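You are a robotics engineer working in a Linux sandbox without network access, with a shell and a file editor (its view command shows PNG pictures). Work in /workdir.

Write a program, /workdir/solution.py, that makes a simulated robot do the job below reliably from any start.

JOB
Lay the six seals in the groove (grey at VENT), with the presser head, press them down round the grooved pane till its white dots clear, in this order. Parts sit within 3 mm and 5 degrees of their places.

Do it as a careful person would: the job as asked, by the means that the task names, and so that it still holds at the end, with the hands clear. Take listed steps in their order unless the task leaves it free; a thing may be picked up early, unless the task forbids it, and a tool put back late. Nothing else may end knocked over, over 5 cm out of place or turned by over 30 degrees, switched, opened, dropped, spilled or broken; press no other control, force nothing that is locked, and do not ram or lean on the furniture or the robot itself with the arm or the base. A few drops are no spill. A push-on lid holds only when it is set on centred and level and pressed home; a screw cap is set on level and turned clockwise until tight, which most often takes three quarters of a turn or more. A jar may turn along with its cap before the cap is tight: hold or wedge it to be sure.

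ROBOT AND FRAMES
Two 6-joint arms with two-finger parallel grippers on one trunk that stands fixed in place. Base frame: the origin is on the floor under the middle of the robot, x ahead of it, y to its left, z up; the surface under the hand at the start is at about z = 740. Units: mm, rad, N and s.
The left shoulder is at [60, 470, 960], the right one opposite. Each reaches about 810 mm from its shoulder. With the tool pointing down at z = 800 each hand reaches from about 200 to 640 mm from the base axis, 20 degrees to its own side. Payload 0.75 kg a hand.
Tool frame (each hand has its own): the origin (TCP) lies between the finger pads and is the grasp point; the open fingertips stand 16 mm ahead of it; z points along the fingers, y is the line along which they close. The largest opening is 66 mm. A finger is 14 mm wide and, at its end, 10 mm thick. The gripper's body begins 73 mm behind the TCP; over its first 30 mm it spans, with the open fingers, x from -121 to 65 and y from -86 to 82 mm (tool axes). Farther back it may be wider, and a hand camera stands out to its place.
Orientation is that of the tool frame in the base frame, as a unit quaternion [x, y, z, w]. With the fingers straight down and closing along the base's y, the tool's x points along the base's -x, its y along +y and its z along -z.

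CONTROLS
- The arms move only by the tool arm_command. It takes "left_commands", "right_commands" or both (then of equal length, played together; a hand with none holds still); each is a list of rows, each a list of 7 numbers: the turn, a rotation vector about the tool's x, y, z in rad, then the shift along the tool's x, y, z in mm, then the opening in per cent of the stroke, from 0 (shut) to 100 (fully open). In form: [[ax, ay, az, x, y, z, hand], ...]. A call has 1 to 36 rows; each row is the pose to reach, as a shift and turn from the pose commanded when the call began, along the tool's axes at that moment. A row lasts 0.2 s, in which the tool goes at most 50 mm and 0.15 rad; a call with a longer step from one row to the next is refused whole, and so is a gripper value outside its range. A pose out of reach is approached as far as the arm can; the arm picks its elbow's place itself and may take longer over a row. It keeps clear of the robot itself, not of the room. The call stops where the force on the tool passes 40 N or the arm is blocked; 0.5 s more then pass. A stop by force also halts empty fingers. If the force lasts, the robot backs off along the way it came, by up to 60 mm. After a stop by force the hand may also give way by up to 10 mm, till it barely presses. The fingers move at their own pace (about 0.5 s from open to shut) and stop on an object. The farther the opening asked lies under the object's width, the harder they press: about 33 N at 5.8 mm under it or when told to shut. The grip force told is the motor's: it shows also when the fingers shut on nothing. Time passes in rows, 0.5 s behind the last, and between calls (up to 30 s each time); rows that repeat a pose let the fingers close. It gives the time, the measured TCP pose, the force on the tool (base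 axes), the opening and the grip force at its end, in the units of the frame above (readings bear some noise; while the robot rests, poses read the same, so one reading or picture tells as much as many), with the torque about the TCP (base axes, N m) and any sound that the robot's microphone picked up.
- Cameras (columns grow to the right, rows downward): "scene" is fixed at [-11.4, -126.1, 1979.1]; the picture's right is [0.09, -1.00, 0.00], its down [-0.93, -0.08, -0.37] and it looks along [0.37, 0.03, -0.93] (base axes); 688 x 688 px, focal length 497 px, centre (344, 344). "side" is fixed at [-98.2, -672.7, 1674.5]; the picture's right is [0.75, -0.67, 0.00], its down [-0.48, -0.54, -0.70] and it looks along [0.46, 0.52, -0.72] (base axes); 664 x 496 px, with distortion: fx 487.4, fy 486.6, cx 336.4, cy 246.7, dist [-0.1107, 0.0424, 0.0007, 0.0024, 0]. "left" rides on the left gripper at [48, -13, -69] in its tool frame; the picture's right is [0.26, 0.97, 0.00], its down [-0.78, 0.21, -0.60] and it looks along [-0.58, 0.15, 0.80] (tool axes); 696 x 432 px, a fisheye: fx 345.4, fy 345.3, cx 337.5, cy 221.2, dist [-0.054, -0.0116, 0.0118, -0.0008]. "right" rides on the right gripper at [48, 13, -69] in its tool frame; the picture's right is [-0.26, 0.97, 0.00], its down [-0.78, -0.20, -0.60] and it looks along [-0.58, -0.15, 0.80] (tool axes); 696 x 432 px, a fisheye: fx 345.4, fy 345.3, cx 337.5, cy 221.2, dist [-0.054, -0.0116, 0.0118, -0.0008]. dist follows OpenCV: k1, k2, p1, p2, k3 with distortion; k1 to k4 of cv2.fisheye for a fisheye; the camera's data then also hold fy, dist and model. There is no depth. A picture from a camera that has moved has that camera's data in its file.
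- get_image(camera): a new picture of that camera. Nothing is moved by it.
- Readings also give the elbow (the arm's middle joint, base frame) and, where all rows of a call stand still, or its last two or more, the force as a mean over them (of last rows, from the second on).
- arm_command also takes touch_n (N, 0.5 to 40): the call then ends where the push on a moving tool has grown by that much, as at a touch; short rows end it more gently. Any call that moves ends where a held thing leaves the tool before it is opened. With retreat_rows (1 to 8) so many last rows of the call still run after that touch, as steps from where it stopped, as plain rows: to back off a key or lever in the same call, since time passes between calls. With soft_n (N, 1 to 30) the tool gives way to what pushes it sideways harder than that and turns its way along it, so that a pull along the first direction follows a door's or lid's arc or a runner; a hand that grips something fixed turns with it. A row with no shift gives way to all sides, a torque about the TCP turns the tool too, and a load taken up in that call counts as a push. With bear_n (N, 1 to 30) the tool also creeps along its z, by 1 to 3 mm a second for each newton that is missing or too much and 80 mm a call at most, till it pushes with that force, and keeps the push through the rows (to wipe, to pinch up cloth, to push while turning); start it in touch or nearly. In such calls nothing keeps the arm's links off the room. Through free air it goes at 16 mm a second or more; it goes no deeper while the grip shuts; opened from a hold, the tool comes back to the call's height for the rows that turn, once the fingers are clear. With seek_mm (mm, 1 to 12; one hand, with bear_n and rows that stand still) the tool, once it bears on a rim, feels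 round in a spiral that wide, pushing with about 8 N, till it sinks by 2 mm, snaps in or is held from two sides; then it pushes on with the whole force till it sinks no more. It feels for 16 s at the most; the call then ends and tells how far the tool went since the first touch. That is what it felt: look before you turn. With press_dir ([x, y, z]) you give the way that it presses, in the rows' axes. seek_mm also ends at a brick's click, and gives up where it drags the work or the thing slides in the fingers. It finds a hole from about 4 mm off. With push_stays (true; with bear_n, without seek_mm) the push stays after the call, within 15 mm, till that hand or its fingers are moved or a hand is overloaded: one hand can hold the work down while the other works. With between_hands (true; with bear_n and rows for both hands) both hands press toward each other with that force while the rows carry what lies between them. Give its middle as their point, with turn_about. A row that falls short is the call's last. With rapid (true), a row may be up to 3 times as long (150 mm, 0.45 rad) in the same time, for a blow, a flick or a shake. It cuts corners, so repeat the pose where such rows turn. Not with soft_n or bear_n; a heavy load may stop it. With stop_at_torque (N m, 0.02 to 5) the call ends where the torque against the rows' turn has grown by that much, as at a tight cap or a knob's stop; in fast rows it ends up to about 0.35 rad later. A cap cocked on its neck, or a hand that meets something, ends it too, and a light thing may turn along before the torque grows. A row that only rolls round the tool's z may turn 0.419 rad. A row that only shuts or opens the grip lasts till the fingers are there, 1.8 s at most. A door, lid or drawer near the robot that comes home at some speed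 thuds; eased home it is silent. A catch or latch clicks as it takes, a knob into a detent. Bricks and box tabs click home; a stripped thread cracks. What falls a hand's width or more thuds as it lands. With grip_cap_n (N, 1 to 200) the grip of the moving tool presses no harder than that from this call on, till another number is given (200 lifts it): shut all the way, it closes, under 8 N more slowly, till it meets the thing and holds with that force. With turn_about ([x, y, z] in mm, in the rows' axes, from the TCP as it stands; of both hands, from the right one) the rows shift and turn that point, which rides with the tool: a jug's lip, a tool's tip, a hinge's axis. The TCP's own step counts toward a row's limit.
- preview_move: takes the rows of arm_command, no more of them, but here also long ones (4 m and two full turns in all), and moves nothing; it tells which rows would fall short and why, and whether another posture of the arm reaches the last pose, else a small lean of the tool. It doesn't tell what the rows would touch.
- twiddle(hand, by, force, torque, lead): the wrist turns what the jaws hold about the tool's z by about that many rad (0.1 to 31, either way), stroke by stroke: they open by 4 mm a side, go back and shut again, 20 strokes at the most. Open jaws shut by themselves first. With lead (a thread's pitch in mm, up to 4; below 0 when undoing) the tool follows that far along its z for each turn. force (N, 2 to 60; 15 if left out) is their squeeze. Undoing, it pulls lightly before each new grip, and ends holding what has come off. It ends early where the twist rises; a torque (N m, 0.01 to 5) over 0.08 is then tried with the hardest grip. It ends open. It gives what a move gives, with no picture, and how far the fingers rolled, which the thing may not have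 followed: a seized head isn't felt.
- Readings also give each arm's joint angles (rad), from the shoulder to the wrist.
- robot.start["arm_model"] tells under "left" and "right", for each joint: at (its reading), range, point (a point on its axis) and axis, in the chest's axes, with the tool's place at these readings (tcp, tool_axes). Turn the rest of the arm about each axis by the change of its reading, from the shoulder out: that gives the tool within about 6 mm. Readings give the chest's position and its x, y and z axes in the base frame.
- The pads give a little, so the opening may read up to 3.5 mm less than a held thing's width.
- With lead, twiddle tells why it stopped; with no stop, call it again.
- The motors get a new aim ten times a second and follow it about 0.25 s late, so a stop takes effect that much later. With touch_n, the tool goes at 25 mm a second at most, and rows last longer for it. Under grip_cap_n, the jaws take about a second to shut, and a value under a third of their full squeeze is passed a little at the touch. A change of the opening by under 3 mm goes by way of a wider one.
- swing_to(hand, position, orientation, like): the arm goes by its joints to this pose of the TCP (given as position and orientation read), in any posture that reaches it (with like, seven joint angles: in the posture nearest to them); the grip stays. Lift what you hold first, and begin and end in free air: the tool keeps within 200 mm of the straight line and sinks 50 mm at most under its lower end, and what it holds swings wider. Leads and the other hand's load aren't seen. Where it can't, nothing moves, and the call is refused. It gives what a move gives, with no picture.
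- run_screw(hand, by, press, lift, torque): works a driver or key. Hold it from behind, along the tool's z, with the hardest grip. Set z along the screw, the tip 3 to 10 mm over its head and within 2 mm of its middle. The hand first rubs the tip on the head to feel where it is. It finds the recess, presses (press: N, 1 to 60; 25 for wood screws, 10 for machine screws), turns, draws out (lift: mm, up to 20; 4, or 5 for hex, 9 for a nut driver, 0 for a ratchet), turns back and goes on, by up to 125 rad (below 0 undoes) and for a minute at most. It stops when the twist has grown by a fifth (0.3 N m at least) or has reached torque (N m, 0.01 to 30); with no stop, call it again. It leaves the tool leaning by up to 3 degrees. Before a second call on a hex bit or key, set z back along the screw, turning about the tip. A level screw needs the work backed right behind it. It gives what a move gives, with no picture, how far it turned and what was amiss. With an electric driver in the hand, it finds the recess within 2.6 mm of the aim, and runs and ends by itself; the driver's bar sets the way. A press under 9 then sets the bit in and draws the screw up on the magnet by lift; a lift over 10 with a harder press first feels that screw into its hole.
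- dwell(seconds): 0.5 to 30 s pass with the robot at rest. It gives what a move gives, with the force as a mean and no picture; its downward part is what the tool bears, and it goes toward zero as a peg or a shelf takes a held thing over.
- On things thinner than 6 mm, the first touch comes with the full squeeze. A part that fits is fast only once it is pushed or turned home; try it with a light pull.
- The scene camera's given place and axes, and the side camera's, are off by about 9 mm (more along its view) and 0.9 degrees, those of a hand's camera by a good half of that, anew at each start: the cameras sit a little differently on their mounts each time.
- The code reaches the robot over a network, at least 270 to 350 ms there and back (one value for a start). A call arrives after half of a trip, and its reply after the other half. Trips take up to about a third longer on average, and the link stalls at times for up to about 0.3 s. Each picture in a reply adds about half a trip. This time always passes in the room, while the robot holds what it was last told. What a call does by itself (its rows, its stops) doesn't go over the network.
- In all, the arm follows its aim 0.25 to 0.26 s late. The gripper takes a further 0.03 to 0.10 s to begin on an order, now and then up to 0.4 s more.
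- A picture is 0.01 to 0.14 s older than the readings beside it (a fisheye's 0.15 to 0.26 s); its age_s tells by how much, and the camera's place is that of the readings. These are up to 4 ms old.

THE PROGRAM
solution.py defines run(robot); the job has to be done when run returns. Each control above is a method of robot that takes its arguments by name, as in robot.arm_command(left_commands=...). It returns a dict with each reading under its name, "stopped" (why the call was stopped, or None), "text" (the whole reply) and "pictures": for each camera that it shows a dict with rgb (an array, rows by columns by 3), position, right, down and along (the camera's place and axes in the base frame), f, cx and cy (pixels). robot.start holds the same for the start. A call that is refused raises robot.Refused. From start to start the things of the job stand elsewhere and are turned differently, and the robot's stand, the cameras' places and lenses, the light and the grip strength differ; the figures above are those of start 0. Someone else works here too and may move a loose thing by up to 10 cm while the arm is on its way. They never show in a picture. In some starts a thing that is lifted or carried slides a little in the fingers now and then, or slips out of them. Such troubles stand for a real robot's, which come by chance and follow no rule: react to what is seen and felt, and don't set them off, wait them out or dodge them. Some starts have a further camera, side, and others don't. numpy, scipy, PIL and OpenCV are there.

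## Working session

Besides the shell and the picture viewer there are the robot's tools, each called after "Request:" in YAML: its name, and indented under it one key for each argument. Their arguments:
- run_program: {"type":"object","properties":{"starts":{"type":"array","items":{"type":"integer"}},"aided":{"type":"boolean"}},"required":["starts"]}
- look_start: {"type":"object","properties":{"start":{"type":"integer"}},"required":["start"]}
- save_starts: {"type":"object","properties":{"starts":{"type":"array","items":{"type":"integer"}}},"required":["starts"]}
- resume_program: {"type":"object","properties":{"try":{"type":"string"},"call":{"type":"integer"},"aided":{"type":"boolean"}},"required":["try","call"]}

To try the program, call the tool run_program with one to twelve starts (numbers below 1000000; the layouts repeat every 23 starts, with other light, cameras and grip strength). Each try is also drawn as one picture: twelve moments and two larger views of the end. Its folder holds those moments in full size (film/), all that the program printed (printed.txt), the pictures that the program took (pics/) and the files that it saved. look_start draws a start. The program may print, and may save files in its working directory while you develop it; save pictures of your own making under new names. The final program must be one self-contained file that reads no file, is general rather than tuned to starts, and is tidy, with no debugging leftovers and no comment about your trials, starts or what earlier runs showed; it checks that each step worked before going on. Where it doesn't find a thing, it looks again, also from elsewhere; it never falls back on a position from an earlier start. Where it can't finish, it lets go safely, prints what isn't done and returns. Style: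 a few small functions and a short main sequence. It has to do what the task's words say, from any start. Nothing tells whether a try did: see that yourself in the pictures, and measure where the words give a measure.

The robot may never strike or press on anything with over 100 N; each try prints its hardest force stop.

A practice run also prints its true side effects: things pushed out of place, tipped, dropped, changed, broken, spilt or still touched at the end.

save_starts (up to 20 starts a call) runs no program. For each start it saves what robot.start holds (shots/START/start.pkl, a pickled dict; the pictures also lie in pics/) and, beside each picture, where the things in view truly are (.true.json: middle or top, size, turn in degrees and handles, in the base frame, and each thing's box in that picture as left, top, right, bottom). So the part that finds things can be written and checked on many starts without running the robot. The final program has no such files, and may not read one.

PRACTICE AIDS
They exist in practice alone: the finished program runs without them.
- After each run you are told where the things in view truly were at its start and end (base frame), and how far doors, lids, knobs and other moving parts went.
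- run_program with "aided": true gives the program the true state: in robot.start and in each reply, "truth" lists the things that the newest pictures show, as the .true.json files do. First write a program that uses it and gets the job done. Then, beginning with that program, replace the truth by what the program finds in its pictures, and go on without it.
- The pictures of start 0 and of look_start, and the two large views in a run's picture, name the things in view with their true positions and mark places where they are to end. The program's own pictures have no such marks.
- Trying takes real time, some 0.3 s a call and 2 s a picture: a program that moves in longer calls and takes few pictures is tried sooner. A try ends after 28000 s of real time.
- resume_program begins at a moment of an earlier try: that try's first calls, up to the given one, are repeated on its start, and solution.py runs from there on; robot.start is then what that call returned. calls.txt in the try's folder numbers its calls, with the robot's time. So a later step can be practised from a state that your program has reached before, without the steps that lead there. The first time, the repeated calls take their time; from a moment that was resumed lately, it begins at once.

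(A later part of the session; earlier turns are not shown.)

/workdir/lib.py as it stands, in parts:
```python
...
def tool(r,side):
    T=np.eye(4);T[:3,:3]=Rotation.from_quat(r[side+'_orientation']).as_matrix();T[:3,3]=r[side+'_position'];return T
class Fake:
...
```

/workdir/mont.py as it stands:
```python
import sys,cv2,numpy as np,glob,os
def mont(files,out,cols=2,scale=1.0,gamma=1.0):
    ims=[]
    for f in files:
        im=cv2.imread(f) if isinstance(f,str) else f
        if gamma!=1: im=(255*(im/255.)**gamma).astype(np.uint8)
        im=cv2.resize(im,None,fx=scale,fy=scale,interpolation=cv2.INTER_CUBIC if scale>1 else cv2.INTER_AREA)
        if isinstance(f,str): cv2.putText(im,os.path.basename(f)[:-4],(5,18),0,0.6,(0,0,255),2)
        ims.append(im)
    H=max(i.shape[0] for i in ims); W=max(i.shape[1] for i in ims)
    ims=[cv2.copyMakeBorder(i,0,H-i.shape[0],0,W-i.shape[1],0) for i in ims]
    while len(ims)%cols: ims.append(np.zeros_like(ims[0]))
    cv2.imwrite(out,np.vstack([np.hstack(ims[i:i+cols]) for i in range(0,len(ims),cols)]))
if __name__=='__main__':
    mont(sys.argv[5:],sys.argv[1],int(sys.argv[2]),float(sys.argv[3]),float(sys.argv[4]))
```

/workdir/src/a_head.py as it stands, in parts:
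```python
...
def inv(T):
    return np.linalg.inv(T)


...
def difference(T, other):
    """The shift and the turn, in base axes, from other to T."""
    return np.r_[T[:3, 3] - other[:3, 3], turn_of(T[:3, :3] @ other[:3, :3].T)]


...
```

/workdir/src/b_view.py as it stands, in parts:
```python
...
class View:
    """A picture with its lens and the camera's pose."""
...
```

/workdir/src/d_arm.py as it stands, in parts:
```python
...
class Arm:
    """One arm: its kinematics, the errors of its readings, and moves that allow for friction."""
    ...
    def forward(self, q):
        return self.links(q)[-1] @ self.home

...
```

Request:
run_program:
  starts: [14]
  aided: true

```text
start 14: the program ran to its end; ended at 183 s after 89 calls; force stops 0; side effects: none; picture: runs/009_start14/film.png
truly, at the start (base frame, mm): corner seal middle [526.0, 65.0, 748.0], turned -21.0 degrees; corner seal middle [499.0, 647.0, 748.0], turned 158.0 degrees; corner seal middle [444.0, 507.0, 748.0], turned -26.0 degrees; corner seal middle [354.0, 121.0, 748.0], turned 55.0 degrees; straight seal middle [368.0, -118.0, 748.0], turned 45.0 degrees; vent seal middle [367.0, 634.0, 748.0], turned 116.0 degrees; presser head middle [473.0, -44.0, 769.0], turned 119.0 degrees; grooved pane middle [449.0, 331.0, 766.0], turned -90.0 degrees; seal leaflet middle [797.0, 331.0, 873.0], turned -90.0 degrees
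truly, at the end (base frame, mm): corner seal middle [526.0, 65.0, 748.0], turned -21.0 degrees; corner seal middle [499.0, 647.0, 748.0], turned 158.0 degrees; corner seal middle [444.0, 507.0, 748.0], turned -26.0 degrees; corner seal middle [509.0, 442.0, 776.0], turned -48.0 degrees; straight seal middle [368.0, -118.0, 748.0], turned 45.0 degrees; vent seal middle [367.0, 634.0, 748.0], turned 116.0 degrees; presser head middle [473.0, -44.0, 769.0], turned 119.0 degrees; grooved pane middle [449.0, 331.0, 766.0], turned -90.0 degrees; orange tape middle [819.0, 751.0, 752.0], turned -90.0 degrees; seal leaflet middle [797.0, 331.0, 873.0], turned -90.0 degrees
lead, bow, np.cumsum(speeds) / speeds.sum()))
    ~~~~~~~~~^^^^^^^^^^^^^^^^^^^^^^^^^^^^^^^^^^^^^^^^^^^^^^^^^^^^^^^^^^^^^^^^^^^^^^^^^^^^^^
  File "solution.py", line 431, in play
    reply = self.robot.arm_command(**{self.side + "_commands": rows}, **options)
  File "solution.py", line 1137, in g
    r=f(**kw); _LAST['call']=_LAST.get('call',0)+1
    return self._answer()
           ~~~~~~~~~~~~^^
Refused: row 1 steps farther than a row can; nothing moved
```

```bash
cd /workdir; grep -v -e fingers -e solve runs/009_start14/out.txt | sed -n '/=== SLOT/,$p' | cut -c1-200 | head -90
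```

```text
#33 t94  === SLOT 0
#35 t109     drive l [355. 168. 863.] bow 0 err [ 0.4  3.8 -0.3] [ 0.8 -0.3  0.3] way [ 2490   561  -297   -16  -271 -1420] dq [ -1  -3   6 -15   3  13] lag [  4   7  -7  13  -3 -12] F [-8  8  0] w 65
#36 t109  spot [('corner', array([339., 132., 740.]), 148)]
#36 t109 [v11] measure corner 1.00 109 [ 1.63  4.37  0.95 -0.   -0.   -0.02] [354.15 126.91 740.97] TRUE [354.0, 121.0, 748.0] yaw 55.0 tilt 0 z [740.0, 755.0]
#36 t109  PLAN corner left 0.00 [-0.  0. 24.] lean 0.00 36 [515. 463. 766.]
#37 t112     drive l [341. 141. 797.] bow 0 err [0.4 4.4 0.5] [ 0.9 -0.4 -0.5] way [  70  158   -8   13 -157  117] dq [  0  -5   7 -20   5   4] lag [  4  10 -11  12  -6   1] F [-7 10  2] w 65.90
#38 t112 [v12] measure corner 1.00 110 [ 0.58 -0.5   0.11  0.   -0.    0.01] [354.8  126.51 741.1 ] TRUE [354.0, 121.0, 748.0] yaw 55.0 tilt 0 z [740.0, 755.0]
#39 t114     drive l [342. 139. 789.] bow 0.00 err [ 0.4  3.3 -1.3] [ 1.  -0.5 -0.4] way [  3  13  -3  17 -18   8] dq [  3   1   4 -24   2  10] lag [ 1  7 -8 16 -6 -8] F [-5  5  4] w 36.00
#40 t115     drive l [342. 138. 790.] bow 0.00 err [ 1.4  1.7 -0.8] [ 0.6 -0.8 -0.6] way [ -3  -1  -4  24  -2 -10] dq [  3   0   4 -23  -4   8] lag [ -2 -29  -7  15   0 -13] F [-2  3 -6] w 36.00
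#41 t116     drive l [343. 137. 790.] bow 0.00 err [ 2.   1.2 -0.2] [ 0.5 -0.9 -1. ] way [-3  0 -4 23  4 -8] dq [  3   0   2 -23  -4   0] lag [ -2 -28  -6  15   2  -9] F [ 0  0 -6] w 36.00
#42 t118     drive l [343. 139. 764.] bow 0.00 err [ 1.9  2.8 -0.1] [ 1.1 -0.7 -1.3] way [ -3  57   3  23 -58   0] dq [  2   1  -1 -30   7   1] lag [ -2   6   4  22  -9 -10] F [-3  2  4] w 36.00
#43 t120     drive l [343. 138. 765.] bow 0.00 err [2.1 2.3 0. ] [ 0.9 -0.7 -1.1] way [-2 -1  1 30 -7 -1] dq [  2   1  -1 -26   5   1] lag [ -1 -29   4  19 -11 -10] F [ 2 -2 -4] w 36.00
#44 t121     drive l [343. 138. 765.] bow 0.00 err [2.2 2.1 0.2] [ 0.8 -0.7 -0.9] way [-2 -1  1 26 -5 -1] dq [  2   1  -2 -26   5   5] lag [ -1 -29   4  24 -10 -14] F [ 2 -2 -4] w 36.00
#45 t122     drive l [343. 136. 765.] bow 0.00 err [1.8 0.6 0.3] [ 0.4 -0.6 -1.1] way [-2 -1  2 26 -5 -5] dq [  1   0  -2 -16   0  -6] lag [ -1 -29   4  14  -6  -3] F [ 4 -6 -4] w 36.00
#46 t124  gripped 11.60 [2.28 0.1  0.69]
#47 t124     drive l [338. 132. 765.] bow 0.00 err [ 0.3  1.4 -1.3] [0. 0. 0.] way [18 -1 -4  0  6 18] dq [-3  1  5  0 -5 -2] lag [  5 -29  -8  13   3   0] F [ 0  1 -2] w 11.60
#48 t127     drive l [337. 133. 829.] bow 0.00 err [-0.8  0.8 -3.3] [ 0.5 -0.2 -0.4] way [   0 -138  -28    3  166   -4] dq [  4   6   3 -10  -4   2] lag [  1 -35  -7  12   2  -8] F [-1  1 -7] w 11.60
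#50 t136     drive l [516. 459. 832.] bow 0 err [-0.6 -3.2 -0.1] [-0.3  0.1 -0.6] way [-889   38  -81   35   36 3648] dq [ 5 -1  2  7  0 -9] lag [-4  8 -7 -5  0  8] F [-9 -1  2] w 11.60
#51 t136 [v13] held 0.88 64 [-1.56 -0.46 -1.16] [-0.01  0.6   0.01]
#51 t136 [v14] pane 0.95 79 [-1.3   0.38 -0.54 -0.    0.   -0.  ]
#52 t140     drive l [518. 459. 809.] bow 0.00 err [ 2.1 -2.   2. ] [-0.8 -0.6  0. ] way [ -1  46  16 -12 -54  12] dq [ -1  -4   0  16  -7 -10] lag [  0  11   3 -13   1  13] F [3 1 4] w 11.60
#53 t140 [v15] held 0.95 69 [-0.01 -0.02 -0.08] [-0.02 -0.01 -0.02]
#53 t140 [v16] pane 0.82 54 [-0.47 -0.19 -0.38 -0.    0.    0.  ]
#53 t140  OFF 19 [[-3.0, -4.3, 3.9], [-5.2, -1.0, 3.0], [-4.3, 3.1, 2.0]] TRUE [511.0, 441.0, 795.0] yaw -46.0 tilt 0 z [787.0, 803.0]
#54 t141     drive l [516. 458. 805.] bow 0.00 err [ 0.1 -3.1 -0.8] [-0.5 -0.  -0.5] way [-6  2  8 -1  3 -6] dq [  3   2   0  10  -2 -12] lag [-4  7  3 -7  2  6] F [-6  0  2] w 11.60
#55 t141 [v17] held 0.97 71 [-0.01 -0.01 -0.04] [-0.06 -0.   -0.05]
#55 t141 [v18] pane 0.81 54 [-0.06 -0.27 -0.23 -0.   -0.    0.  ]
#55 t141  OFF 19 [[-4.3, -1.2, 0.1], [-4.1, 1.6, -0.9], [-1.8, 3.6, -1.2]] TRUE [508.0, 440.0, 791.0] yaw -46.0 tilt 1 z [783.0, 800.0]
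#56 t143     drive l [516. 459. 806.] bow 0.00 err [ 0.  -1.3 -0.1] [-0.4  0.1  0.4] way [-8 -6  8 -2 -1  1] dq [ 0  1 -2  8  3  2] lag [ -3 -33   5  -5  -6   6] F [ 8  0 -5] w 11.60
#57 t143 [v19] held 0.97 71 [-0.03 -0.01 -0.01] [-0.05  0.02 -0.03]
#57 t143 [v20] pane 0.85 61 [ 0.07 -0.08  0.69 -0.   -0.    0.  ]
#57 t143  OFF 19 [[-2.4, -2.1, 1.2], [-2.9, 0.7, 0.0], [-1.3, 3.2, -0.2]] TRUE [508.0, 441.0, 792.0] yaw -45.0 tilt 1 z [784.0, 801.0]
#58 t145     drive l [516. 459. 807.] bow 0.00 err [ 0.5 -1.2  0.5] [-0.2 -0.   0.3] way [ -4  -4   8  -3  -4 -12] dq [ 1  0 -2  3  2  5] lag [ -4 -33   6   0  -4  -6] F [12  0 -5] w 11.60
#59 t145 [v21] held 0.96 70 [-0.01 -0.    0.01] [-0.    0.04 -0.  ]
#59 t145 [v22] pane 0.82 59 [-0.18 -0.04 -0.28  0.    0.   -0.  ]
#59 t145  OFF 19 [[-2.6, -2.1, 2.3], [-3.3, 0.4, 1.1], [-2.0, 2.7, 0.5]] TRUE [509.0, 441.0, 793.0] yaw -46.0 tilt 1 z [785.0, 801.0]
#60 t147     drive l [516. 459. 807.] bow 0.00 err [ 0.3 -1.1  1.5] [-0.2 -0.1  0.1] way [-5 -2  8 -3 -3 -4] dq [ 1 -3 -1  4  2  0] lag [ -5 -30   6  -1  -5  -3] F [12 -1 -3] w 11.60
#61 t147 [v23] held 0.95 70 [-0.02  0.   -0.02] [ 0.01  0.   -0.02]
#61 t147 [v24] pane 0.82 58 [ 0.06 -0.01  0.02 -0.   -0.    0.  ]
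#61 t147  OFF 19 [[-2.4, -2.0, 2.6], [-3.1, 0.3, 1.4], [-1.9, 2.5, 0.8]] TRUE [508.0, 441.0, 793.0] yaw -46.0 tilt 1 z [785.0, 801.0]
#62 t149     drive l [516. 460. 808.] bow 0.00 err [ 0.4 -1.   1.7] [-0.2 -0.2  0. ] way [-4 -1  7 -3 -3 -4] dq [ 1 -4  0  3  1 -1] lag [ -5 -28   6   0  -4  -3] F [11 -1 -4] w 11.60
#63 t149 [v25] held 0.95 70 [ 0.   -0.   -0.01] [0.01 0.01 0.  ]
#63 t149 [v26] pane 0.82 59 [ 0.15  0.26 -0.08  0.    0.    0.  ]
#63 t149  OFF 19 [[-2.3, -2.3, 2.8], [-3.2, 0.0, 1.5], [-2.2, 2.4, 0.8]] TRUE [509.0, 441.0, 794.0] yaw -46.0 tilt 1 z [786.0, 802.0]
#64 t150     drive l [516. 460. 808.] bow 0.00 err [ 0.2 -1.1  2. ] [-0.2 -0.2  0. ] way [-4  0  7 -3 -1 -3] dq [ 1 -5  2  4 -1  0] lag [ -6 -26   4  -1  -3  -3] F [11  0 -4] w 11.60
#65 t153     drive l [516. 461. 794.] bow 0.00 err [ 0.1 -0.3 -0.1] [-0.4  0.1  0.2] way [ -1  30   2  -3 -25  -1] dq [-3  1 -2  9  3 -5] lag [-2  7  7 -6 -6  2] F [-3  0  3] w 11.60
#66 t153 [v27] held 0.79 56 [-0.55 -0.14 -0.92] [-0.28  0.47 -1.01]
#66 t153 [v28] pane 0.83 48 [-0.2  -0.32 -0.08 -0.   -0.    0.  ]
#66 t153  OFF 7 [[-0.6, -2.5, 3.0], [-1.6, -0.2, 1.0], [-0.8, 2.3, 0.5]] TRUE [508.0, 442.0, 780.0] yaw -46.0 tilt 1 z [772.0, 788.0]
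#67 t154     drive l [517. 461. 794.] bow 0.00 err [1.2 0.5 1.1] [-0.3 -0.3  0.7] way [  0  -2   7  -5  -6 -17] dq [-3 -2 -1  7 -3  5] lag [ -2 -25   5  -4  -2  -5] F [ 9  0 -4] w 11.60
#68 t154 [v29] held 0.81 58 [0.38 0.12 0.74] [ 0.04 -0.37  0.76]
#68 t154 [v30] pane 0.84 47 [-0.   -0.02  0.32 -0.   -0.   -0.  ]
#68 t154  OFF 7 [[-1.4, -2.7, 1.7], [-2.9, -1.0, -0.0], [-2.7, 1.4, -0.5]] TRUE [509.0, 442.0, 780.0] yaw -46.0 tilt 1 z [772.0, 788.0]
#69 t156     drive l [517. 461. 794.] bow 0.00 err [1.4 0.1 0.2] [-0.2 -0.1 -0. ] way [-2 -7 13 -4 -5  1] dq [-2  3 -6  4  2 -4] lag [  0 -28  11  -1  -6  -5] F [13  0 -4] w 11.60
#70 t156 [v31] held 0.81 58 [ 0.05 -0.01  0.02] [ 0.13 -0.01  0.07]
#70 t156 [v32] pane 0.82 45 [ 0.    0.01  0.06 -0.   -0.   -0.  ]
#70 t156  OFF 7 [[-1.4, -2.5, 1.6], [-2.8, -0.9, -0.0], [-2.7, 1.3, -0.6]] TRUE [509.0, 442.0, 780.0] yaw -46.0 tilt 1 z [772.0, 788.0]
#71 t158     drive l [517. 461. 794.] bow 0.00 err [1.2 0.  0.1] [-0.2 -0.1  0.3] way [-2 -6 11 -3 -3  2] dq [-1  2 -4  4  0  2] lag [  0 -29  12  -1  -5   5] F [13  0 -4] w 11.60
#72 t158 [v33] held 0.77 56 [0.05 0.04 0.08] [-0.05 -0.1   0.07]
#72 t158 [v34] pane 0.82 46 [ 0.02  0.17  0.12 -0.    0.    0.  ]
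#72 t158  OFF 7 [[-1.4, -2.6, 1.6], [-2.7, -0.7, 0.1], [-2.3, 1.8, -0.3]] TRUE [509.0, 442.0, 780.0] yaw -46.0 tilt 1 z [772.0, 788.0]
#73 t160     drive l [515. 460. 793.] bow 0.00 err [-0.5 -0.6 -0.5] [-0.3  0.2 -0.1] way [-2 -5 11 -3 -4 -4] dq [-1  2 -1  6  3 -6] lag [  0 -30  11  -3  -7   3] F [13  0 -4] w 11.60
#74 t160 [v35] held 0.88 63 [ 0. -0.  0.] [0.03 0.01 0.01]
#74 t160 [v36] pane 0.84 53 [ 0.16 -0.18 -0.26  0.    0.    0.  ]
#74 t160  OFF 7 [[-1.7, -0.8, 1.2], [-2.0, 0.4, -0.3], [-1.2, 1.4, -0.7]] TRUE [507.0, 442.0, 779.0] yaw -46.0 tilt 1 z [771.0, 788.0]
#75 t161     drive l [515. 460. 793.] bow 0.00 err [-0.9 -0.6 -0.2] [-0.2  0.1  0. ] way [-2 -4  7 -3 -4  4] dq [ 0 -1  2  5  0 -3] lag [  0 -28   8  -2  -5  10] F [10 -1 -5] w 11.60
#76 t161 [v37] held 0.89 64 [0.12 0.06 0.21] [-0.07 -0.22  0.21]
#76 t161 [v38] pane 0.85 55 [-0.12 -0.1  -0.17 -0.    0.   -0.  ]
#76 t161  OFF 7 [[-1.7, -0.7, 1.1], [-1.8, 0.5, -0.2], [-1.0, 1.5, -0.4]] TRUE [507.0, 442.0, 780.0] yaw -46.0 tilt 1 z [771.0, 788.0]
#77 t163     drive l [515. 459. 794.] bow 0.00 err [-0.6 -1.5 -0.1] [-0.5  0.2  0.1] way [-2 -5  9 -3 -7  2] dq [-1  0  0 11  2 -6] lag [  1 -29   9  -8  -7  13] F [14  0 -4] w 11.60
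#78 t164     drive l [515. 459. 792.] bow 0.00 err [-0.3 -2.3  3. ] [-0.3 -0.   0.1] way [ -2  10   2  -4 -14  -1] dq [ 3 -7  1  7  5  0] lag [ -2  15   8  -4 -11   0] F [2 0 9] w 11.60
#79 t164 [v39] held 0.86 61 [-0.42 -0.14 -0.75] [-0.16  0.01 -0.76]
#79 t164 [v40] pane 0.85 53 [ 0.02  0.13 -0.45  0.   -0.   -0.  ]
#79 t164  OFF down 2 [[-3.0, -1.9, 8.0], [-3.0, 1.7, 5.9], [-0.6, 4.3, 5.3]] TRUE [508.0, 440.0, 778.0] yaw -46.0 tilt 1 z [770.0, 786.0]
#80 t166     drive l [516. 459. 790.] bow 0.00 err [ 0.6 -1.8  7. ] [-0.6 -0.3  0.2] way [ -5  14   7  -5 -20 -17] dq [  0 -15   1  12   9  -3] lag [  1  23   8  -9 -15   4] F [-7  2 15] w 11.80
#81 t166 [v41] held 0.81 60 [ 0.42  0.16 -0.11] [-0.67 -1.79  0.69]
#81 t166 [v42] pane 0.80 48 [ 0.3   0.71 -0.7   0.   -0.   -0.  ]
#81 t166  OFF down -2 [[-3.8, -1.5, 5.8], [-4.0, 1.0, 4.8], [-2.2, 3.1, 6.0]] TRUE [509.0, 441.0, 777.0] yaw -47.0 tilt 4 z [768.0, 787.0]
#83 t171     drive l [516. 458. 834.] bow 0.00 err [ 0.3 -1.4 -1. ] [-0.4 -0.1  0.6] way [  0 -96 -27  -4 122   7] dq [ 0  2  1  8 -4  7] lag [  0 -30  -7  -5   4   0] F [ 0  1 -7] w 23.80
#85 t173 [v43] pane 0.94 133 [ 0.03 -0.28  1.24  0.01  0.    0.  ]
#85 t173 [v44] OFF after 0.90 99 [[-3.9, 0.1, 4.7], [-4.4, -0.2, 2.5], [-4.3, -0.1, 1.6]] TRUE [509.0, 442.0, 776.0] yaw -48.0 tilt 3 z [766.0, 786.0]
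#85 t173  === SLOT 1
#87 t181     drive l [468. 647. 861.] bow 0 err [ 0.1 -4.1 -2.7] [-0.9  0.   0.3] way [ -419   -67     4   -54    71 -3162] dq [ 2  4  4 16 -1  0] lag [ -2 -32   5 -13   1   1] F [ 6  3 -4] w 65.70
#88 t181  spot [('corner', array([486., 639., 740.]), 148), ('corner', array([444., 534., 740.]), 123)]
#88 t181 [v45] measure corner 1.00 110 [ 0.56  1.04 -2.89 -0.    0.01 -0.02] [492.56 655.41 737.03] TRUE [499.0, 647.0, 748.0] yaw 158.0 tilt 0 z [740.0, 755.0]
#88 t181  PLAN corner left 0.00 [-0.  0. 24.] lean 0.00 36 [516. 214. 766.]
#88 t181  Traceback (most recent call last):
  File "solution.py", line 1154, in run
    try: _run(Spy(robot))
         ~~~~^^^^^^^^^^^^
```

```bash
cd /workdir; export OMP_NUM_THREADS=1 OPENBLAS_NUM_THREADS=1; cat > p5.py <<'E'
from lib import *
np.set_printoptions(precision=2)
r=Fake(14); a=Arm(r,'left')
print(r.start['arm_model']['left']); print(r.start['left_position'],r.start['left_orientation'],r.start['left_joint angles'], r.start['chest position'])
print('start cam in read tool',(inv(tool(r.start,'left'))@a.lens.camera)[:3,3], a.told_mount[:3,3])
for e in pickle.load(open('runs/005_start14/log.pkl','rb'))[::5]:
    if e['kind']=='pic' and e['cam']=='left':
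        m=e['move']; q=np.array(m['left_joint angles'])[Arm.JOINTS]; T=tool(m,'left'); d=difference(a.forward(q),T)
        c=View(e['reply']['pictures']['left']).camera
        print(q,d[:3],d[3:]*1000,(inv(T)@c)[:3,3],(inv(a.forward(q))@c)[:3,3])
E
python p5.py | cut -c1-900; tail -22 runs/009_start14/out.txt | head -12 | cut -c1-200
```

```text
{'at': [0.27821, 0.07138, 0.0, 1.68407, -0.0007, 1.39818, 0.27751], 'range': [[-3.05433, 3.05433], [-1.81514, 1.22173], [0.0, 0.0], [0.03491, 3.10669], [-3.05433, 3.05433], [-1.8326, 2.19911], [-3.05433, 3.05433]], 'point': [[60.0, 470.0, -48.0], [60.0, 470.0, 0.0], [60.0, 470.0, 0.0], [137.7, 447.8, 295.0], [326.7, 393.8, 258.3], [421.3, 366.8, 239.9], [420.1, 367.2, 135.2]], 'axis': [[0.0, 0.0, -1.0], [0.2747, 0.9615, 0.0], [0.0, 0.0, 0.0], [0.2747, 0.9615, 0.0], [-0.9452, 0.27, 0.1836], [0.2748, 0.9615, 0.0007], [0.0114, -0.004, 0.9999]], 'slides': [False, False, False, False, False, False, False], 'tcp': [419.1, 367.6, 40.2], 'tool_axes': [[-0.9999, 0.0001, 0.0106], [0.0002, 1.0, 0.004], [-0.0106, 0.004, -0.9999]]}
[419.1, 367.6, 1000.3] [0.0, 1.0, 0.002, -0.005] [0.278, 0.072, 0.0, 1.684, 0.0, 1.398, 0.278] [0.1, -0.0, 960.0]
start cam in read tool [ 46.8  -12.92 -70.19] [ 46.95 -12.93 -70.26]
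[ 0.04  0.21  2.2   0.01  0.71 -0.74] [ 0.13 -0.23  0.02] [ 1.09  0.71 -0.03] [ 46.81 -12.33 -69.27] [ 47.16 -12.24 -69.2 ]
[ 0.52  0.71  1.15 -0.    1.27 -0.27] [-0.28 -0.37 -0.49] [ 0.65  1.21 -0.85] [ 46.41 -12.24 -70.27] [ 46.57 -11.85 -70.69]
[ 0.44  0.24  2.16 -0.    0.73  2.  ] [ 0.1   0.12 -0.18] [ 1.14 -0.56 -1.78] [ 48.16 -13.62 -69.34] [ 48.18 -13.64 -69.57]
[ 0.43  0.24  2.15 -0.    0.73 -1.14] [-0.02  0.15 -0.12] [-1.14  1.14  0.97] [ 47.4  -11.62 -69.27] [ 47.19 -11.63 -69.43]
[0.04 0.22 2.2  0.01 0.71 2.4 ] [ 0.68 -0.05  0.52] [ 0.86 -1.31 -1.26] [ 48.84 -13.09 -69.22] [ 48.32 -12.82 -68.68]
[ 0.38  0.32  1.98 -0.    0.86  0.38] [-0.13  0.61 -0.2 ] [0.03 2.18 0.35] [ 46.89 -12.66 -70.2 ] [ 46.92 -13.25 -70.31]
[ 0.4   0.28  2.05 -0.    0.83  0.4 ] [0.52 0.26 0.54] [ 1.33 -2.57  0.27] [ 46.77 -13.12 -70.58] [ 47.1  -13.27 -70.17]
[ 0.35  0.28  2.02 -0.    0.84  0.35] [0.43 0.19 0.07] [-0.07  0.02 -1.67] [ 46.85 -12.75 -70.23] [ 47.26 -13.03 -70.16]
[ 0.41  0.29  2.   -0.    0.85  0.41] [0.43 0.54 0.1 ] [-0.39  0.39  0.34] [ 46.53 -12.79 -70.08] [ 46.99 -13.34 -69.96]
[ 0.39  0.3   2.   -0.    0.85  0.39] [0.03 0.06 0.05] [-0.62  0.27  0.34] [ 46.59 -12.86 -70.21] [ 46.64 -12.95 -70.14]
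[ 0.39  0.28  2.   -0.    0.85  0.38] [0.34 0.24 0.13] [ 0.19 -1.32  0.35] [ 46.76 -13.02 -69.95] [ 47.02 -13.23 -69.88]
[ 0.39  0.32  2.01 -0.    0.83  0.38] [ 0.05  0.19 -0.29] [0.84 1.99 0.3 ] [ 46.63 -13.05 -70.42] [ 46.83 -13.17 -70.62]
    bench.travel(arm, raised(thing.pose @ plan.grip, 45 if thing.kind == "presser" else 32))
    ~~~~~~~~~~~~^^^^^^^^^^^^^^^^^^^^^^^^^^^^^^^^^^^^^^^^^^^^^^^^^^^^^^^^^^^^^^^^^^^^^^^^^^^^
  File "solution.py", line 729, in travel
    arm.drive(goal, bow=max((0, 60, 120, 180), key=room))
    ~~~~~~~~~^^^^^^^^^^^^^^^^^^^^^^^^^^^^^^^^^^^^^^^^^^^^
  File "solution.py", line 1148, in _spy_drive
    _drive(self,goal,pace,bow,learn)
    ~~~~~~^^^^^^^^^^^^^^^^^^^^^^^^^^
  File "solution.py", line 454, in drive
    self.play(self.route(start + lead, goal + lead, bow, np.cumsum(speeds) / speeds.sum()))
    ~~~~~~~~~^^^^^^^^^^^^^^^^^^^^^^^^^^^^^^^^^^^^^^^^^^^^^^^^^^^^^^^^^^^^^^^^^^^^^^^^^^^^^^
  File "solution.py", line 431, in play
```

```bash
cd /workdir && ls && wc -l src/*.py exp/*.py && cat mk.sh && cat src/a_head.py src/b_view.py src/c_shapes.py
```

```text
cal1.pkl
cal1.py
cal2.pkl
cal2.py
cal3.pkl
cal3.py
cal4.py
camlib.py
exp
fing1.py
fing2.py
fing3.py
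kin.py
lib.py
mk.sh
mont.py
p1.py
p2.py
p3.py
p4.py
p5.py
pics
runs
seal1.py
shots
solution.py
src
start0
t_plan.py
t_search.py
track.py
v
   87 src/a_head.py
   97 src/b_view.py
  146 src/c_shapes.py
  166 src/d_arm.py
  146 src/e_search.py
  152 src/f_bench.py
  107 src/g_plan.py
  196 src/h_skills.py
   36 exp/base.py
   81 exp/base2.py
   43 exp/dbg.py
   26 exp/e1.py
   22 exp/e2.py
   34 exp/e3.py
    9 exp/e4.py
    7 exp/e5.py
   18 exp/e6.py
 1373 total
#!/bin/bash
cat src/[a-y]_*.py $1 exp/dbg.py > solution.py
"""Lays six seals in the groove of a pane and presses them down with the presser head.

The fixed camera finds the things. Each hand's camera then measures them by fitting
their outlines, and the same fits calibrate the arms. Units: mm and rad. Poses are 4 x 4.
"""
import itertools
from dataclasses import dataclass

import cv2
import numpy as np
from scipy.ndimage import gaussian_filter1d
from scipy.optimize import least_squares
from scipy.spatial.transform import Rotation

DEG = np.pi / 180
TABLE = 740.0
PANE_TOP = TABLE + 30
GROOVE_HALF = np.array([90.0, 145.0])   # of the groove's middle line
GROOVE_WIDTH, GROOVE_DEPTH, BEND = 12.5, 4.0, 70.0
PANE_RIM = 19.0                         # from that line to the pane's edge
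SEAL_HEIGHT = 15.5
HALF_LENGTH = {"corner": 74.0, "straight": 54.0, "vent": 54.0}
DISC_RADIUS, DISC_TOP, KNOB_RADIUS, KNOB_TOP = 28.0, 12.0, 15.7, 58.0
FINGERTIP = 16.0                        # ahead of the TCP
STROKE = 66.0
CARRY = 68.0                            # things are carried this high above the table
SIGNS = list(itertools.product((1, -1), repeat=2))
DOTS = np.array([[sx * x, sy * y, 0] for sx, sy in SIGNS
                 for x, y in ((75.5, 30.0), (71.5, 94.8), (31.9, 128.9))])


class Trouble(Exception):
    """A step did not work."""


@dataclass(eq=False)
class Thing:
    kind: str
    pose: np.ndarray


# ---------------------------------------------------------------- poses

def pose(shift=(0, 0, 0), turn=(0, 0, 0)):
    T = np.eye(4)
    T[:3, :3] = cv2.Rodrigues(np.array(turn, float))[0]
    T[:3, 3] = shift
    return T


def flat(x, y, z, yaw):
    return pose((x, y, z), (0, 0, yaw))


def inv(T):
    return np.linalg.inv(T)


def apply(T, points):
    return np.asarray(points, float) @ T[:3, :3].T + T[:3, 3]


def turn_of(T):
    return Rotation.from_matrix(T[:3, :3]).as_rotvec()


def yaw_of(T):
    return np.arctan2(T[1, 0], T[0, 0])


def raised(T, height):
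    return pose((0, 0, height)) @ T


def unit(v):
    return v / (np.linalg.norm(v, axis=-1, keepdims=True) + 1e-12)


def difference(T, other):
    """The shift and the turn, in base axes, from other to T."""
    return np.r_[T[:3, 3] - other[:3, 3], turn_of(T[:3, :3] @ other[:3, :3].T)]


def angle_about(axis, a, b):
    return np.arctan2(axis @ np.cross(a, b), a @ b - (a @ axis) * (b @ axis))


# ---------------------------------------------------------------- pictures

class View:
    """A picture with its lens and the camera's pose."""

    def __init__(self, picture):
        self.rgb = cv2.GaussianBlur(picture["rgb"].astype(np.float32), (0, 0), 0.7)
        u, _, v = np.linalg.svd(np.array([picture[k] for k in ("right", "down", "along")]).T)
        self.camera = pose(picture["position"])
        self.camera[:3, :3] = u @ v
        self.focal = np.array([picture["f"], picture.get("fy", picture["f"])])
        self.centre = np.array([picture["cx"], picture["cy"]])
        self.model, self.dist = picture.get("model"), picture.get("dist")
        self.hidden = np.ones(self.rgb.shape[:2], np.uint8)
        self.hidden[2:-2, 2:-2] = 0
        if self.model == "fisheye":
            rows, cols = np.indices(self.hidden.shape)
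            self.hidden[np.hypot(cols - self.centre[0], rows - self.centre[1]) > 0.95 * self.focal[0]] = 1

    def project(self, points, frame=np.eye(4)):
        q = apply(inv(self.camera) @ frame, points)
        if self.model == "fisheye":
            r = np.hypot(q[..., 0], q[..., 1]) + 1e-9
            t = np.minimum(np.arctan2(r, q[..., 2]), 1.4)
            xy = q[..., :2] * (t * np.polyval([*self.dist[::-1], 1], t * t) / r)[..., None]
        else:
            xy = q[..., :2] / np.maximum(q[..., 2:], 1.0)
            if self.model == "radial":
                r2 = np.minimum((xy ** 2).sum(-1, keepdims=True), 2.0)
                xy = xy * (1 + self.dist[0] * r2 + self.dist[1] * r2 ** 2)
        return xy * self.focal + self.centre

    def sample(self, pixels):
        """Colours at a 2D array of pixel positions, and which of them are in plain sight."""
        at = pixels.astype(np.float32)
        hidden = cv2.remap(self.hidden, at, None, cv2.INTER_NEAREST, borderValue=1)
        return cv2.remap(self.rgb, at, None, cv2.INTER_LINEAR), hidden == 0

    def hide(self, pieces, frame, margin=3):
        """Marks what convex pieces of a body cover."""
        for piece in self.project(pieces, frame):
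            hull = cv2.convexHull(np.round(piece).astype(np.int32))
            cv2.fillConvexPoly(self.hidden, hull, 1)
            cv2.polylines(self.hidden, [hull], True, 1, 2 * margin)


def find_edges(view, frame, outline, reach):
    """Looks across each outline point for the step in colour that belongs to it."""
    points, tangents, outward, colour = outline
    at = view.project(points, frame)
    along = view.project(points + 0.1 * tangents, frame) - at
    out = view.project(points + 0.1 * outward, frame) - at
    normals = unit(along[:, ::-1] * [1, -1])
    scale = (normals * out).sum(1) / 0.1
    normals *= np.sign(scale)[:, None]
    span = np.maximum(reach * np.abs(scale), 2.0)
    steps = np.arange(-span.max() - 3, span.max() + 3, 0.5)
    rgb, seen = view.sample(at[:, None] + steps[None, :, None] * normals[:, None])
    drop = -2 * gaussian_filter1d((rgb * colour[:, None]).sum(2), 1.5, axis=1, order=1)
    seen = cv2.erode(seen.astype(np.uint8), np.ones((1, 7), np.uint8)) > 0
    score = drop * seen * np.maximum(1 - 0.5 * (steps / span[:, None]) ** 2, 0) * (abs(steps) < span[:, None])
    score[:, 1:-1] *= (drop[:, 1:-1] >= drop[:, :-2]) & (drop[:, 1:-1] >= drop[:, 2:])
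    rows, best = np.arange(len(at)), np.clip(score.argmax(1), 1, len(steps) - 2)
    a, b, c = (drop[rows, best + k] for k in (-1, 0, 1))
    offset = steps[best] + 0.25 * np.clip((a - c) / np.minimum(a - 2 * b + c, -1e-6), -1, 1)
    in_sight = seen[:, len(steps) // 2]
    return at + offset[:, None] * normals, normals, score[rows, best] > 2.5, in_sight


def fit(view, start, outline_of, doubt, reaches, pivot=np.eye(4)):
    """Fits a body's pose to the edges in a picture.

    doubt tells how far each of the six coordinates (about pivot) may differ from start.
    Gives the pose, the share of the outline in sight that matches, and its number of points.
    """
    doubt, x = np.array(doubt, float), np.zeros(6)

    def placed(x):
        return start @ pivot @ pose(x[:3], x[3:]) @ inv(pivot)

    for reach in reaches:
        outline = outline_of(inv(placed(x * doubt)) @ view.camera[:, 3])
        edges, normals, found, in_sight = find_edges(view, placed(x * doubt), outline, reach)

        def misses(x):
            gap = view.project(outline[0][found], placed(x * doubt)) - edges[found]
            return (gap * normals[found]).sum(1)

        for _ in range(6):
            r = misses(x)
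            slope = np.array([misses(x + 1e-3 * e) - r for e in np.eye(6)]).T / 1e-3
            weight = 1 / (1 + (r / max(0.6, 0.5 * reach)) ** 2)
            x = x - np.linalg.solve(slope.T * weight @ slope + np.eye(6), slope.T @ (weight * r) + x)
    matched = int((np.abs(misses(x)) < 1.0).sum())
    return placed(x * doubt), matched / max(in_sight.sum(), matched, 1), matched


# ---------------------------------------------------------------- shapes
# An outline is: points, tangents, outward directions, and a colour mix that is higher inside.

ORANGE, WHITE, DARK = np.array([1.0, 0, -1]), np.array([0, 0, 1.0]), np.array([-1.0, 0, 0])
GREY, BLUE, METAL = np.array([-1.5, 0, 0.7]), np.array([-1.0, 0, 0.6]), np.array([-1.0, 0, 1.3])
UP = np.array([0, 0, 1.0])
PROFILE = np.array([[5.2, 0], [6, 4.5], [6, 13], [5.3, 14.8], [3.5, SEAL_HEIGHT]])
PROFILE = np.vstack([PROFILE, PROFILE[::-1] * [-1, 1]])
# A finger on the tool's +y side, from its pad: three edges of its silhouette, and its hull.
FINGER_EDGES = np.array([[[3.0, 0, 16], [-3.0, 0, 16]], [[5.4, 3.0, 14], [11.1, 14.9, -14]],
                         [[-5.3, 0.1, 14], [-15.6, 3.0, -14]]])
FINGER_HULL = np.array([
    [[4.7, 0, 16], [5.1, 2.1, 16], [-4.6, 0, 16], [-4.6, 2, 16], [15.3, 5, -34], [15.3, 23.5, -34],
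     [-38, 9.3, -75], [-20, 45, -75]],
    [[16, 7, -32], [16, 35, -32], [24, 7, -41], [24, 35, -41], [24, 9, -60], [24, 45, -60],
     [-30, 10, -75], [-20, 70, -60]]])


def joined(parts):
    columns = zip(*(np.broadcast_arrays(*map(np.atleast_2d, part)) for part in parts))
    return [np.vstack(column) for column in columns]


def station(kind, s):
    """The frame s along a seal from its middle: x along it, y into its bend, z up from its foot."""
    bend = np.clip(s / BEND, -np.pi / 4, np.pi / 4) if kind == "corner" else 0.0
    return flat(BEND * np.sin(bend), BEND * (1 - np.cos(bend)), 0, bend) @ pose((s - BEND * bend, 0, 0))


STATIONS = {kind: np.array([station(kind, s) for s in np.linspace(-half, half, int(half / 1.5) + 1)])
            for kind, half in HALF_LENGTH.items()}


def make_slots():
    """The seals' places in the pane's frame, in the leaflet's order. VENT is at -x."""
    middle = GROOVE_HALF - BEND * (1 - np.sqrt(0.5))
    slots = [("corner", flat(*middle * (sx, sy), -GROOVE_DEPTH, np.arctan2(sx, -sy))) for sx, sy in SIGNS]
    return slots + [("straight", flat(GROOVE_HALF[0], 0, -GROOVE_DEPTH, np.pi / 2)),
                    ("vent", flat(-GROOVE_HALF[0], 0, -GROOVE_DEPTH, -np.pi / 2))]


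SLOTS = make_slots()
GROOVE = np.concatenate([slot @ STATIONS[kind][2:-2:2] for kind, slot in SLOTS])


def circle(count):
    angles = np.arange(count) * 2 * np.pi / count
    return np.c_[np.cos(angles), np.sin(angles), np.zeros(count)]


def pane_outline(eye=None):
    """The groove's two edges, the white dots and the white dividers."""
    middle, along, inward = GROOVE[:, :3, 3], GROOVE[:, :3, 0], GROOVE[:, :3, 1]
    parts = [(middle + side * GROOVE_WIDTH / 2 * inward, along, side * inward, ORANGE) for side in (1, -1)]
    parts += [(dot + 4.5 * circle(12), np.cross(UP, circle(12)), circle(12), WHITE) for dot in DOTS]
    for (kind, slot), end in itertools.product(SLOTS, (1, -1)):
        wall = slot @ station(kind, end * (HALF_LENGTH[kind] - 1))
        across = [[0, y, GROOVE_DEPTH - 0.4] for y in (-4.5, -1.5, 1.5, 4.5)]
        parts.append((apply(wall, across), wall[:3, 1], -end * wall[:3, 0], WHITE))
    return joined(parts)


PANE_OUTLINE = pane_outline()


def sections(kind):
    """The corners of a seal's cross-section at each of its stations."""
    return np.array([apply(frame, np.c_[np.zeros(len(PROFILE)), PROFILE]) for frame in STATIONS[kind]])


def seal_pieces(kind):
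    rings = sections(kind)
    return np.concatenate([rings[:-1], rings[1:]], axis=1)


def seal_outline(kind):
    """Gives the function that tells a seal's silhouette as seen from an eye."""
    frames, rings, colour = STATIONS[kind], sections(kind)[1:-1], GREY if kind == "vent" else DARK

    def outline(eye):
        along, rays = frames[1:-1, :3, 0], unit(rings - eye[:3])
        across = unit(np.cross(along, rays.mean(1)))
        spread = (rays * across[:, None]).sum(2)
        parts = [(rings[np.arange(len(rings)), (side * spread).argmax(1)], along, side * across, colour)
                 for side in (1, -1)]
        for end, frame in ((-1, frames[0]), (1, frames[-1])):
            if end * apply(inv(frame), eye[:3])[0] < 0:
                top = apply(frame, [[0, y, SEAL_HEIGHT] for y in np.linspace(-3, 3, 7)])
            else:
                top = apply(frame, [[0, y, 4.5] for y in np.linspace(-4, 4, 7)])
            parts.append((top, frame[:3, 1], end * frame[:3, 0], colour))
        return joined(parts)

    return outline


def presser_outline(eye):
    """The blue knob's silhouette and the top rim of the disc."""
    ring, ahead = circle(40), unit(eye[:3] * [1, 1, 0])
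    grazing = KNOB_RADIUS / max(np.hypot(*eye[:2]), KNOB_RADIUS + 1)
    facing = ring @ ahead
    near, far, rim = ring[facing > grazing + 0.1], ring[facing < grazing - 0.1], ring[facing > -0.3]
    parts = [(KNOB_RADIUS * near + DISC_TOP * UP, np.cross(UP, near), near, BLUE),
             ((KNOB_RADIUS - 0.5) * far + (KNOB_TOP - 0.5) * UP, np.cross(UP, far), far, BLUE),
             (DISC_RADIUS * rim + (DISC_TOP - 0.3) * UP, np.cross(UP, rim), rim, METAL)]
    for side in (1, -1):
        out = pose(turn=UP * side * np.arccos(grazing))[:3, :3] @ ahead
        parts.append((KNOB_RADIUS * out + np.linspace(DISC_TOP + 2, KNOB_TOP - 3, 14)[:, None] * UP, UP, out, BLUE))
    return joined(parts)


def finger_outline(gap):
    parts = []
    for side in (1, -1):
        for (a, b), outward in zip((FINGER_EDGES + [0, gap / 2, 0]) * [1, side, 1], (-1, 1, -1)):
            points = np.linspace(a, b, 4 + int(np.linalg.norm(b - a) / 3))
            parts.append((points, unit(b - a), [0, outward * side, max(outward, 0)], DARK))
    return lambda eye: joined(parts)


def finger_pieces(gap):
    return np.concatenate([(FINGER_HULL + [0, gap / 2, 0]) * [1, side, 1] for side in (1, -1)])




def hand_points(gap):
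    """Points on the fingers, the gripper's body and the camera, to keep them clear of things."""
    finger = [[x * (5 + 0.25 * rise), side * (gap / 2 + y * (2 + 0.43 * rise)), FINGERTIP - rise]
              for rise in (0, 5, 10, 15, 20, 25, 30, 36, 42, 50, 65) for x in (-1, 0, 1) for y in (0.2, 1) for side in (1, -1)]
    body = [[x, y, z] for x in np.linspace(-121, 65, 7) for y in np.linspace(-86, 82, 7) for z in (-73, -105)]
    return np.array(finger + body + [[x, y, -55] for x in (30, 70) for y in (-30, 0, 30)])


def outline_of(kind):
    return presser_outline if kind == "presser" else seal_outline(kind)


def pieces_of(kind):
    if kind != "presser":
        return seal_pieces(kind)
    return np.array([np.vstack([radius * circle(16), radius * circle(16) + top * UP])
                     for radius, top in ((DISC_RADIUS, DISC_TOP), (KNOB_RADIUS, KNOB_TOP))])


PANE_SLAB = np.array([np.vstack([apply(frame, [0, -PANE_RIM, z]) for frame in GROOVE for z in (0, -9)])])
```

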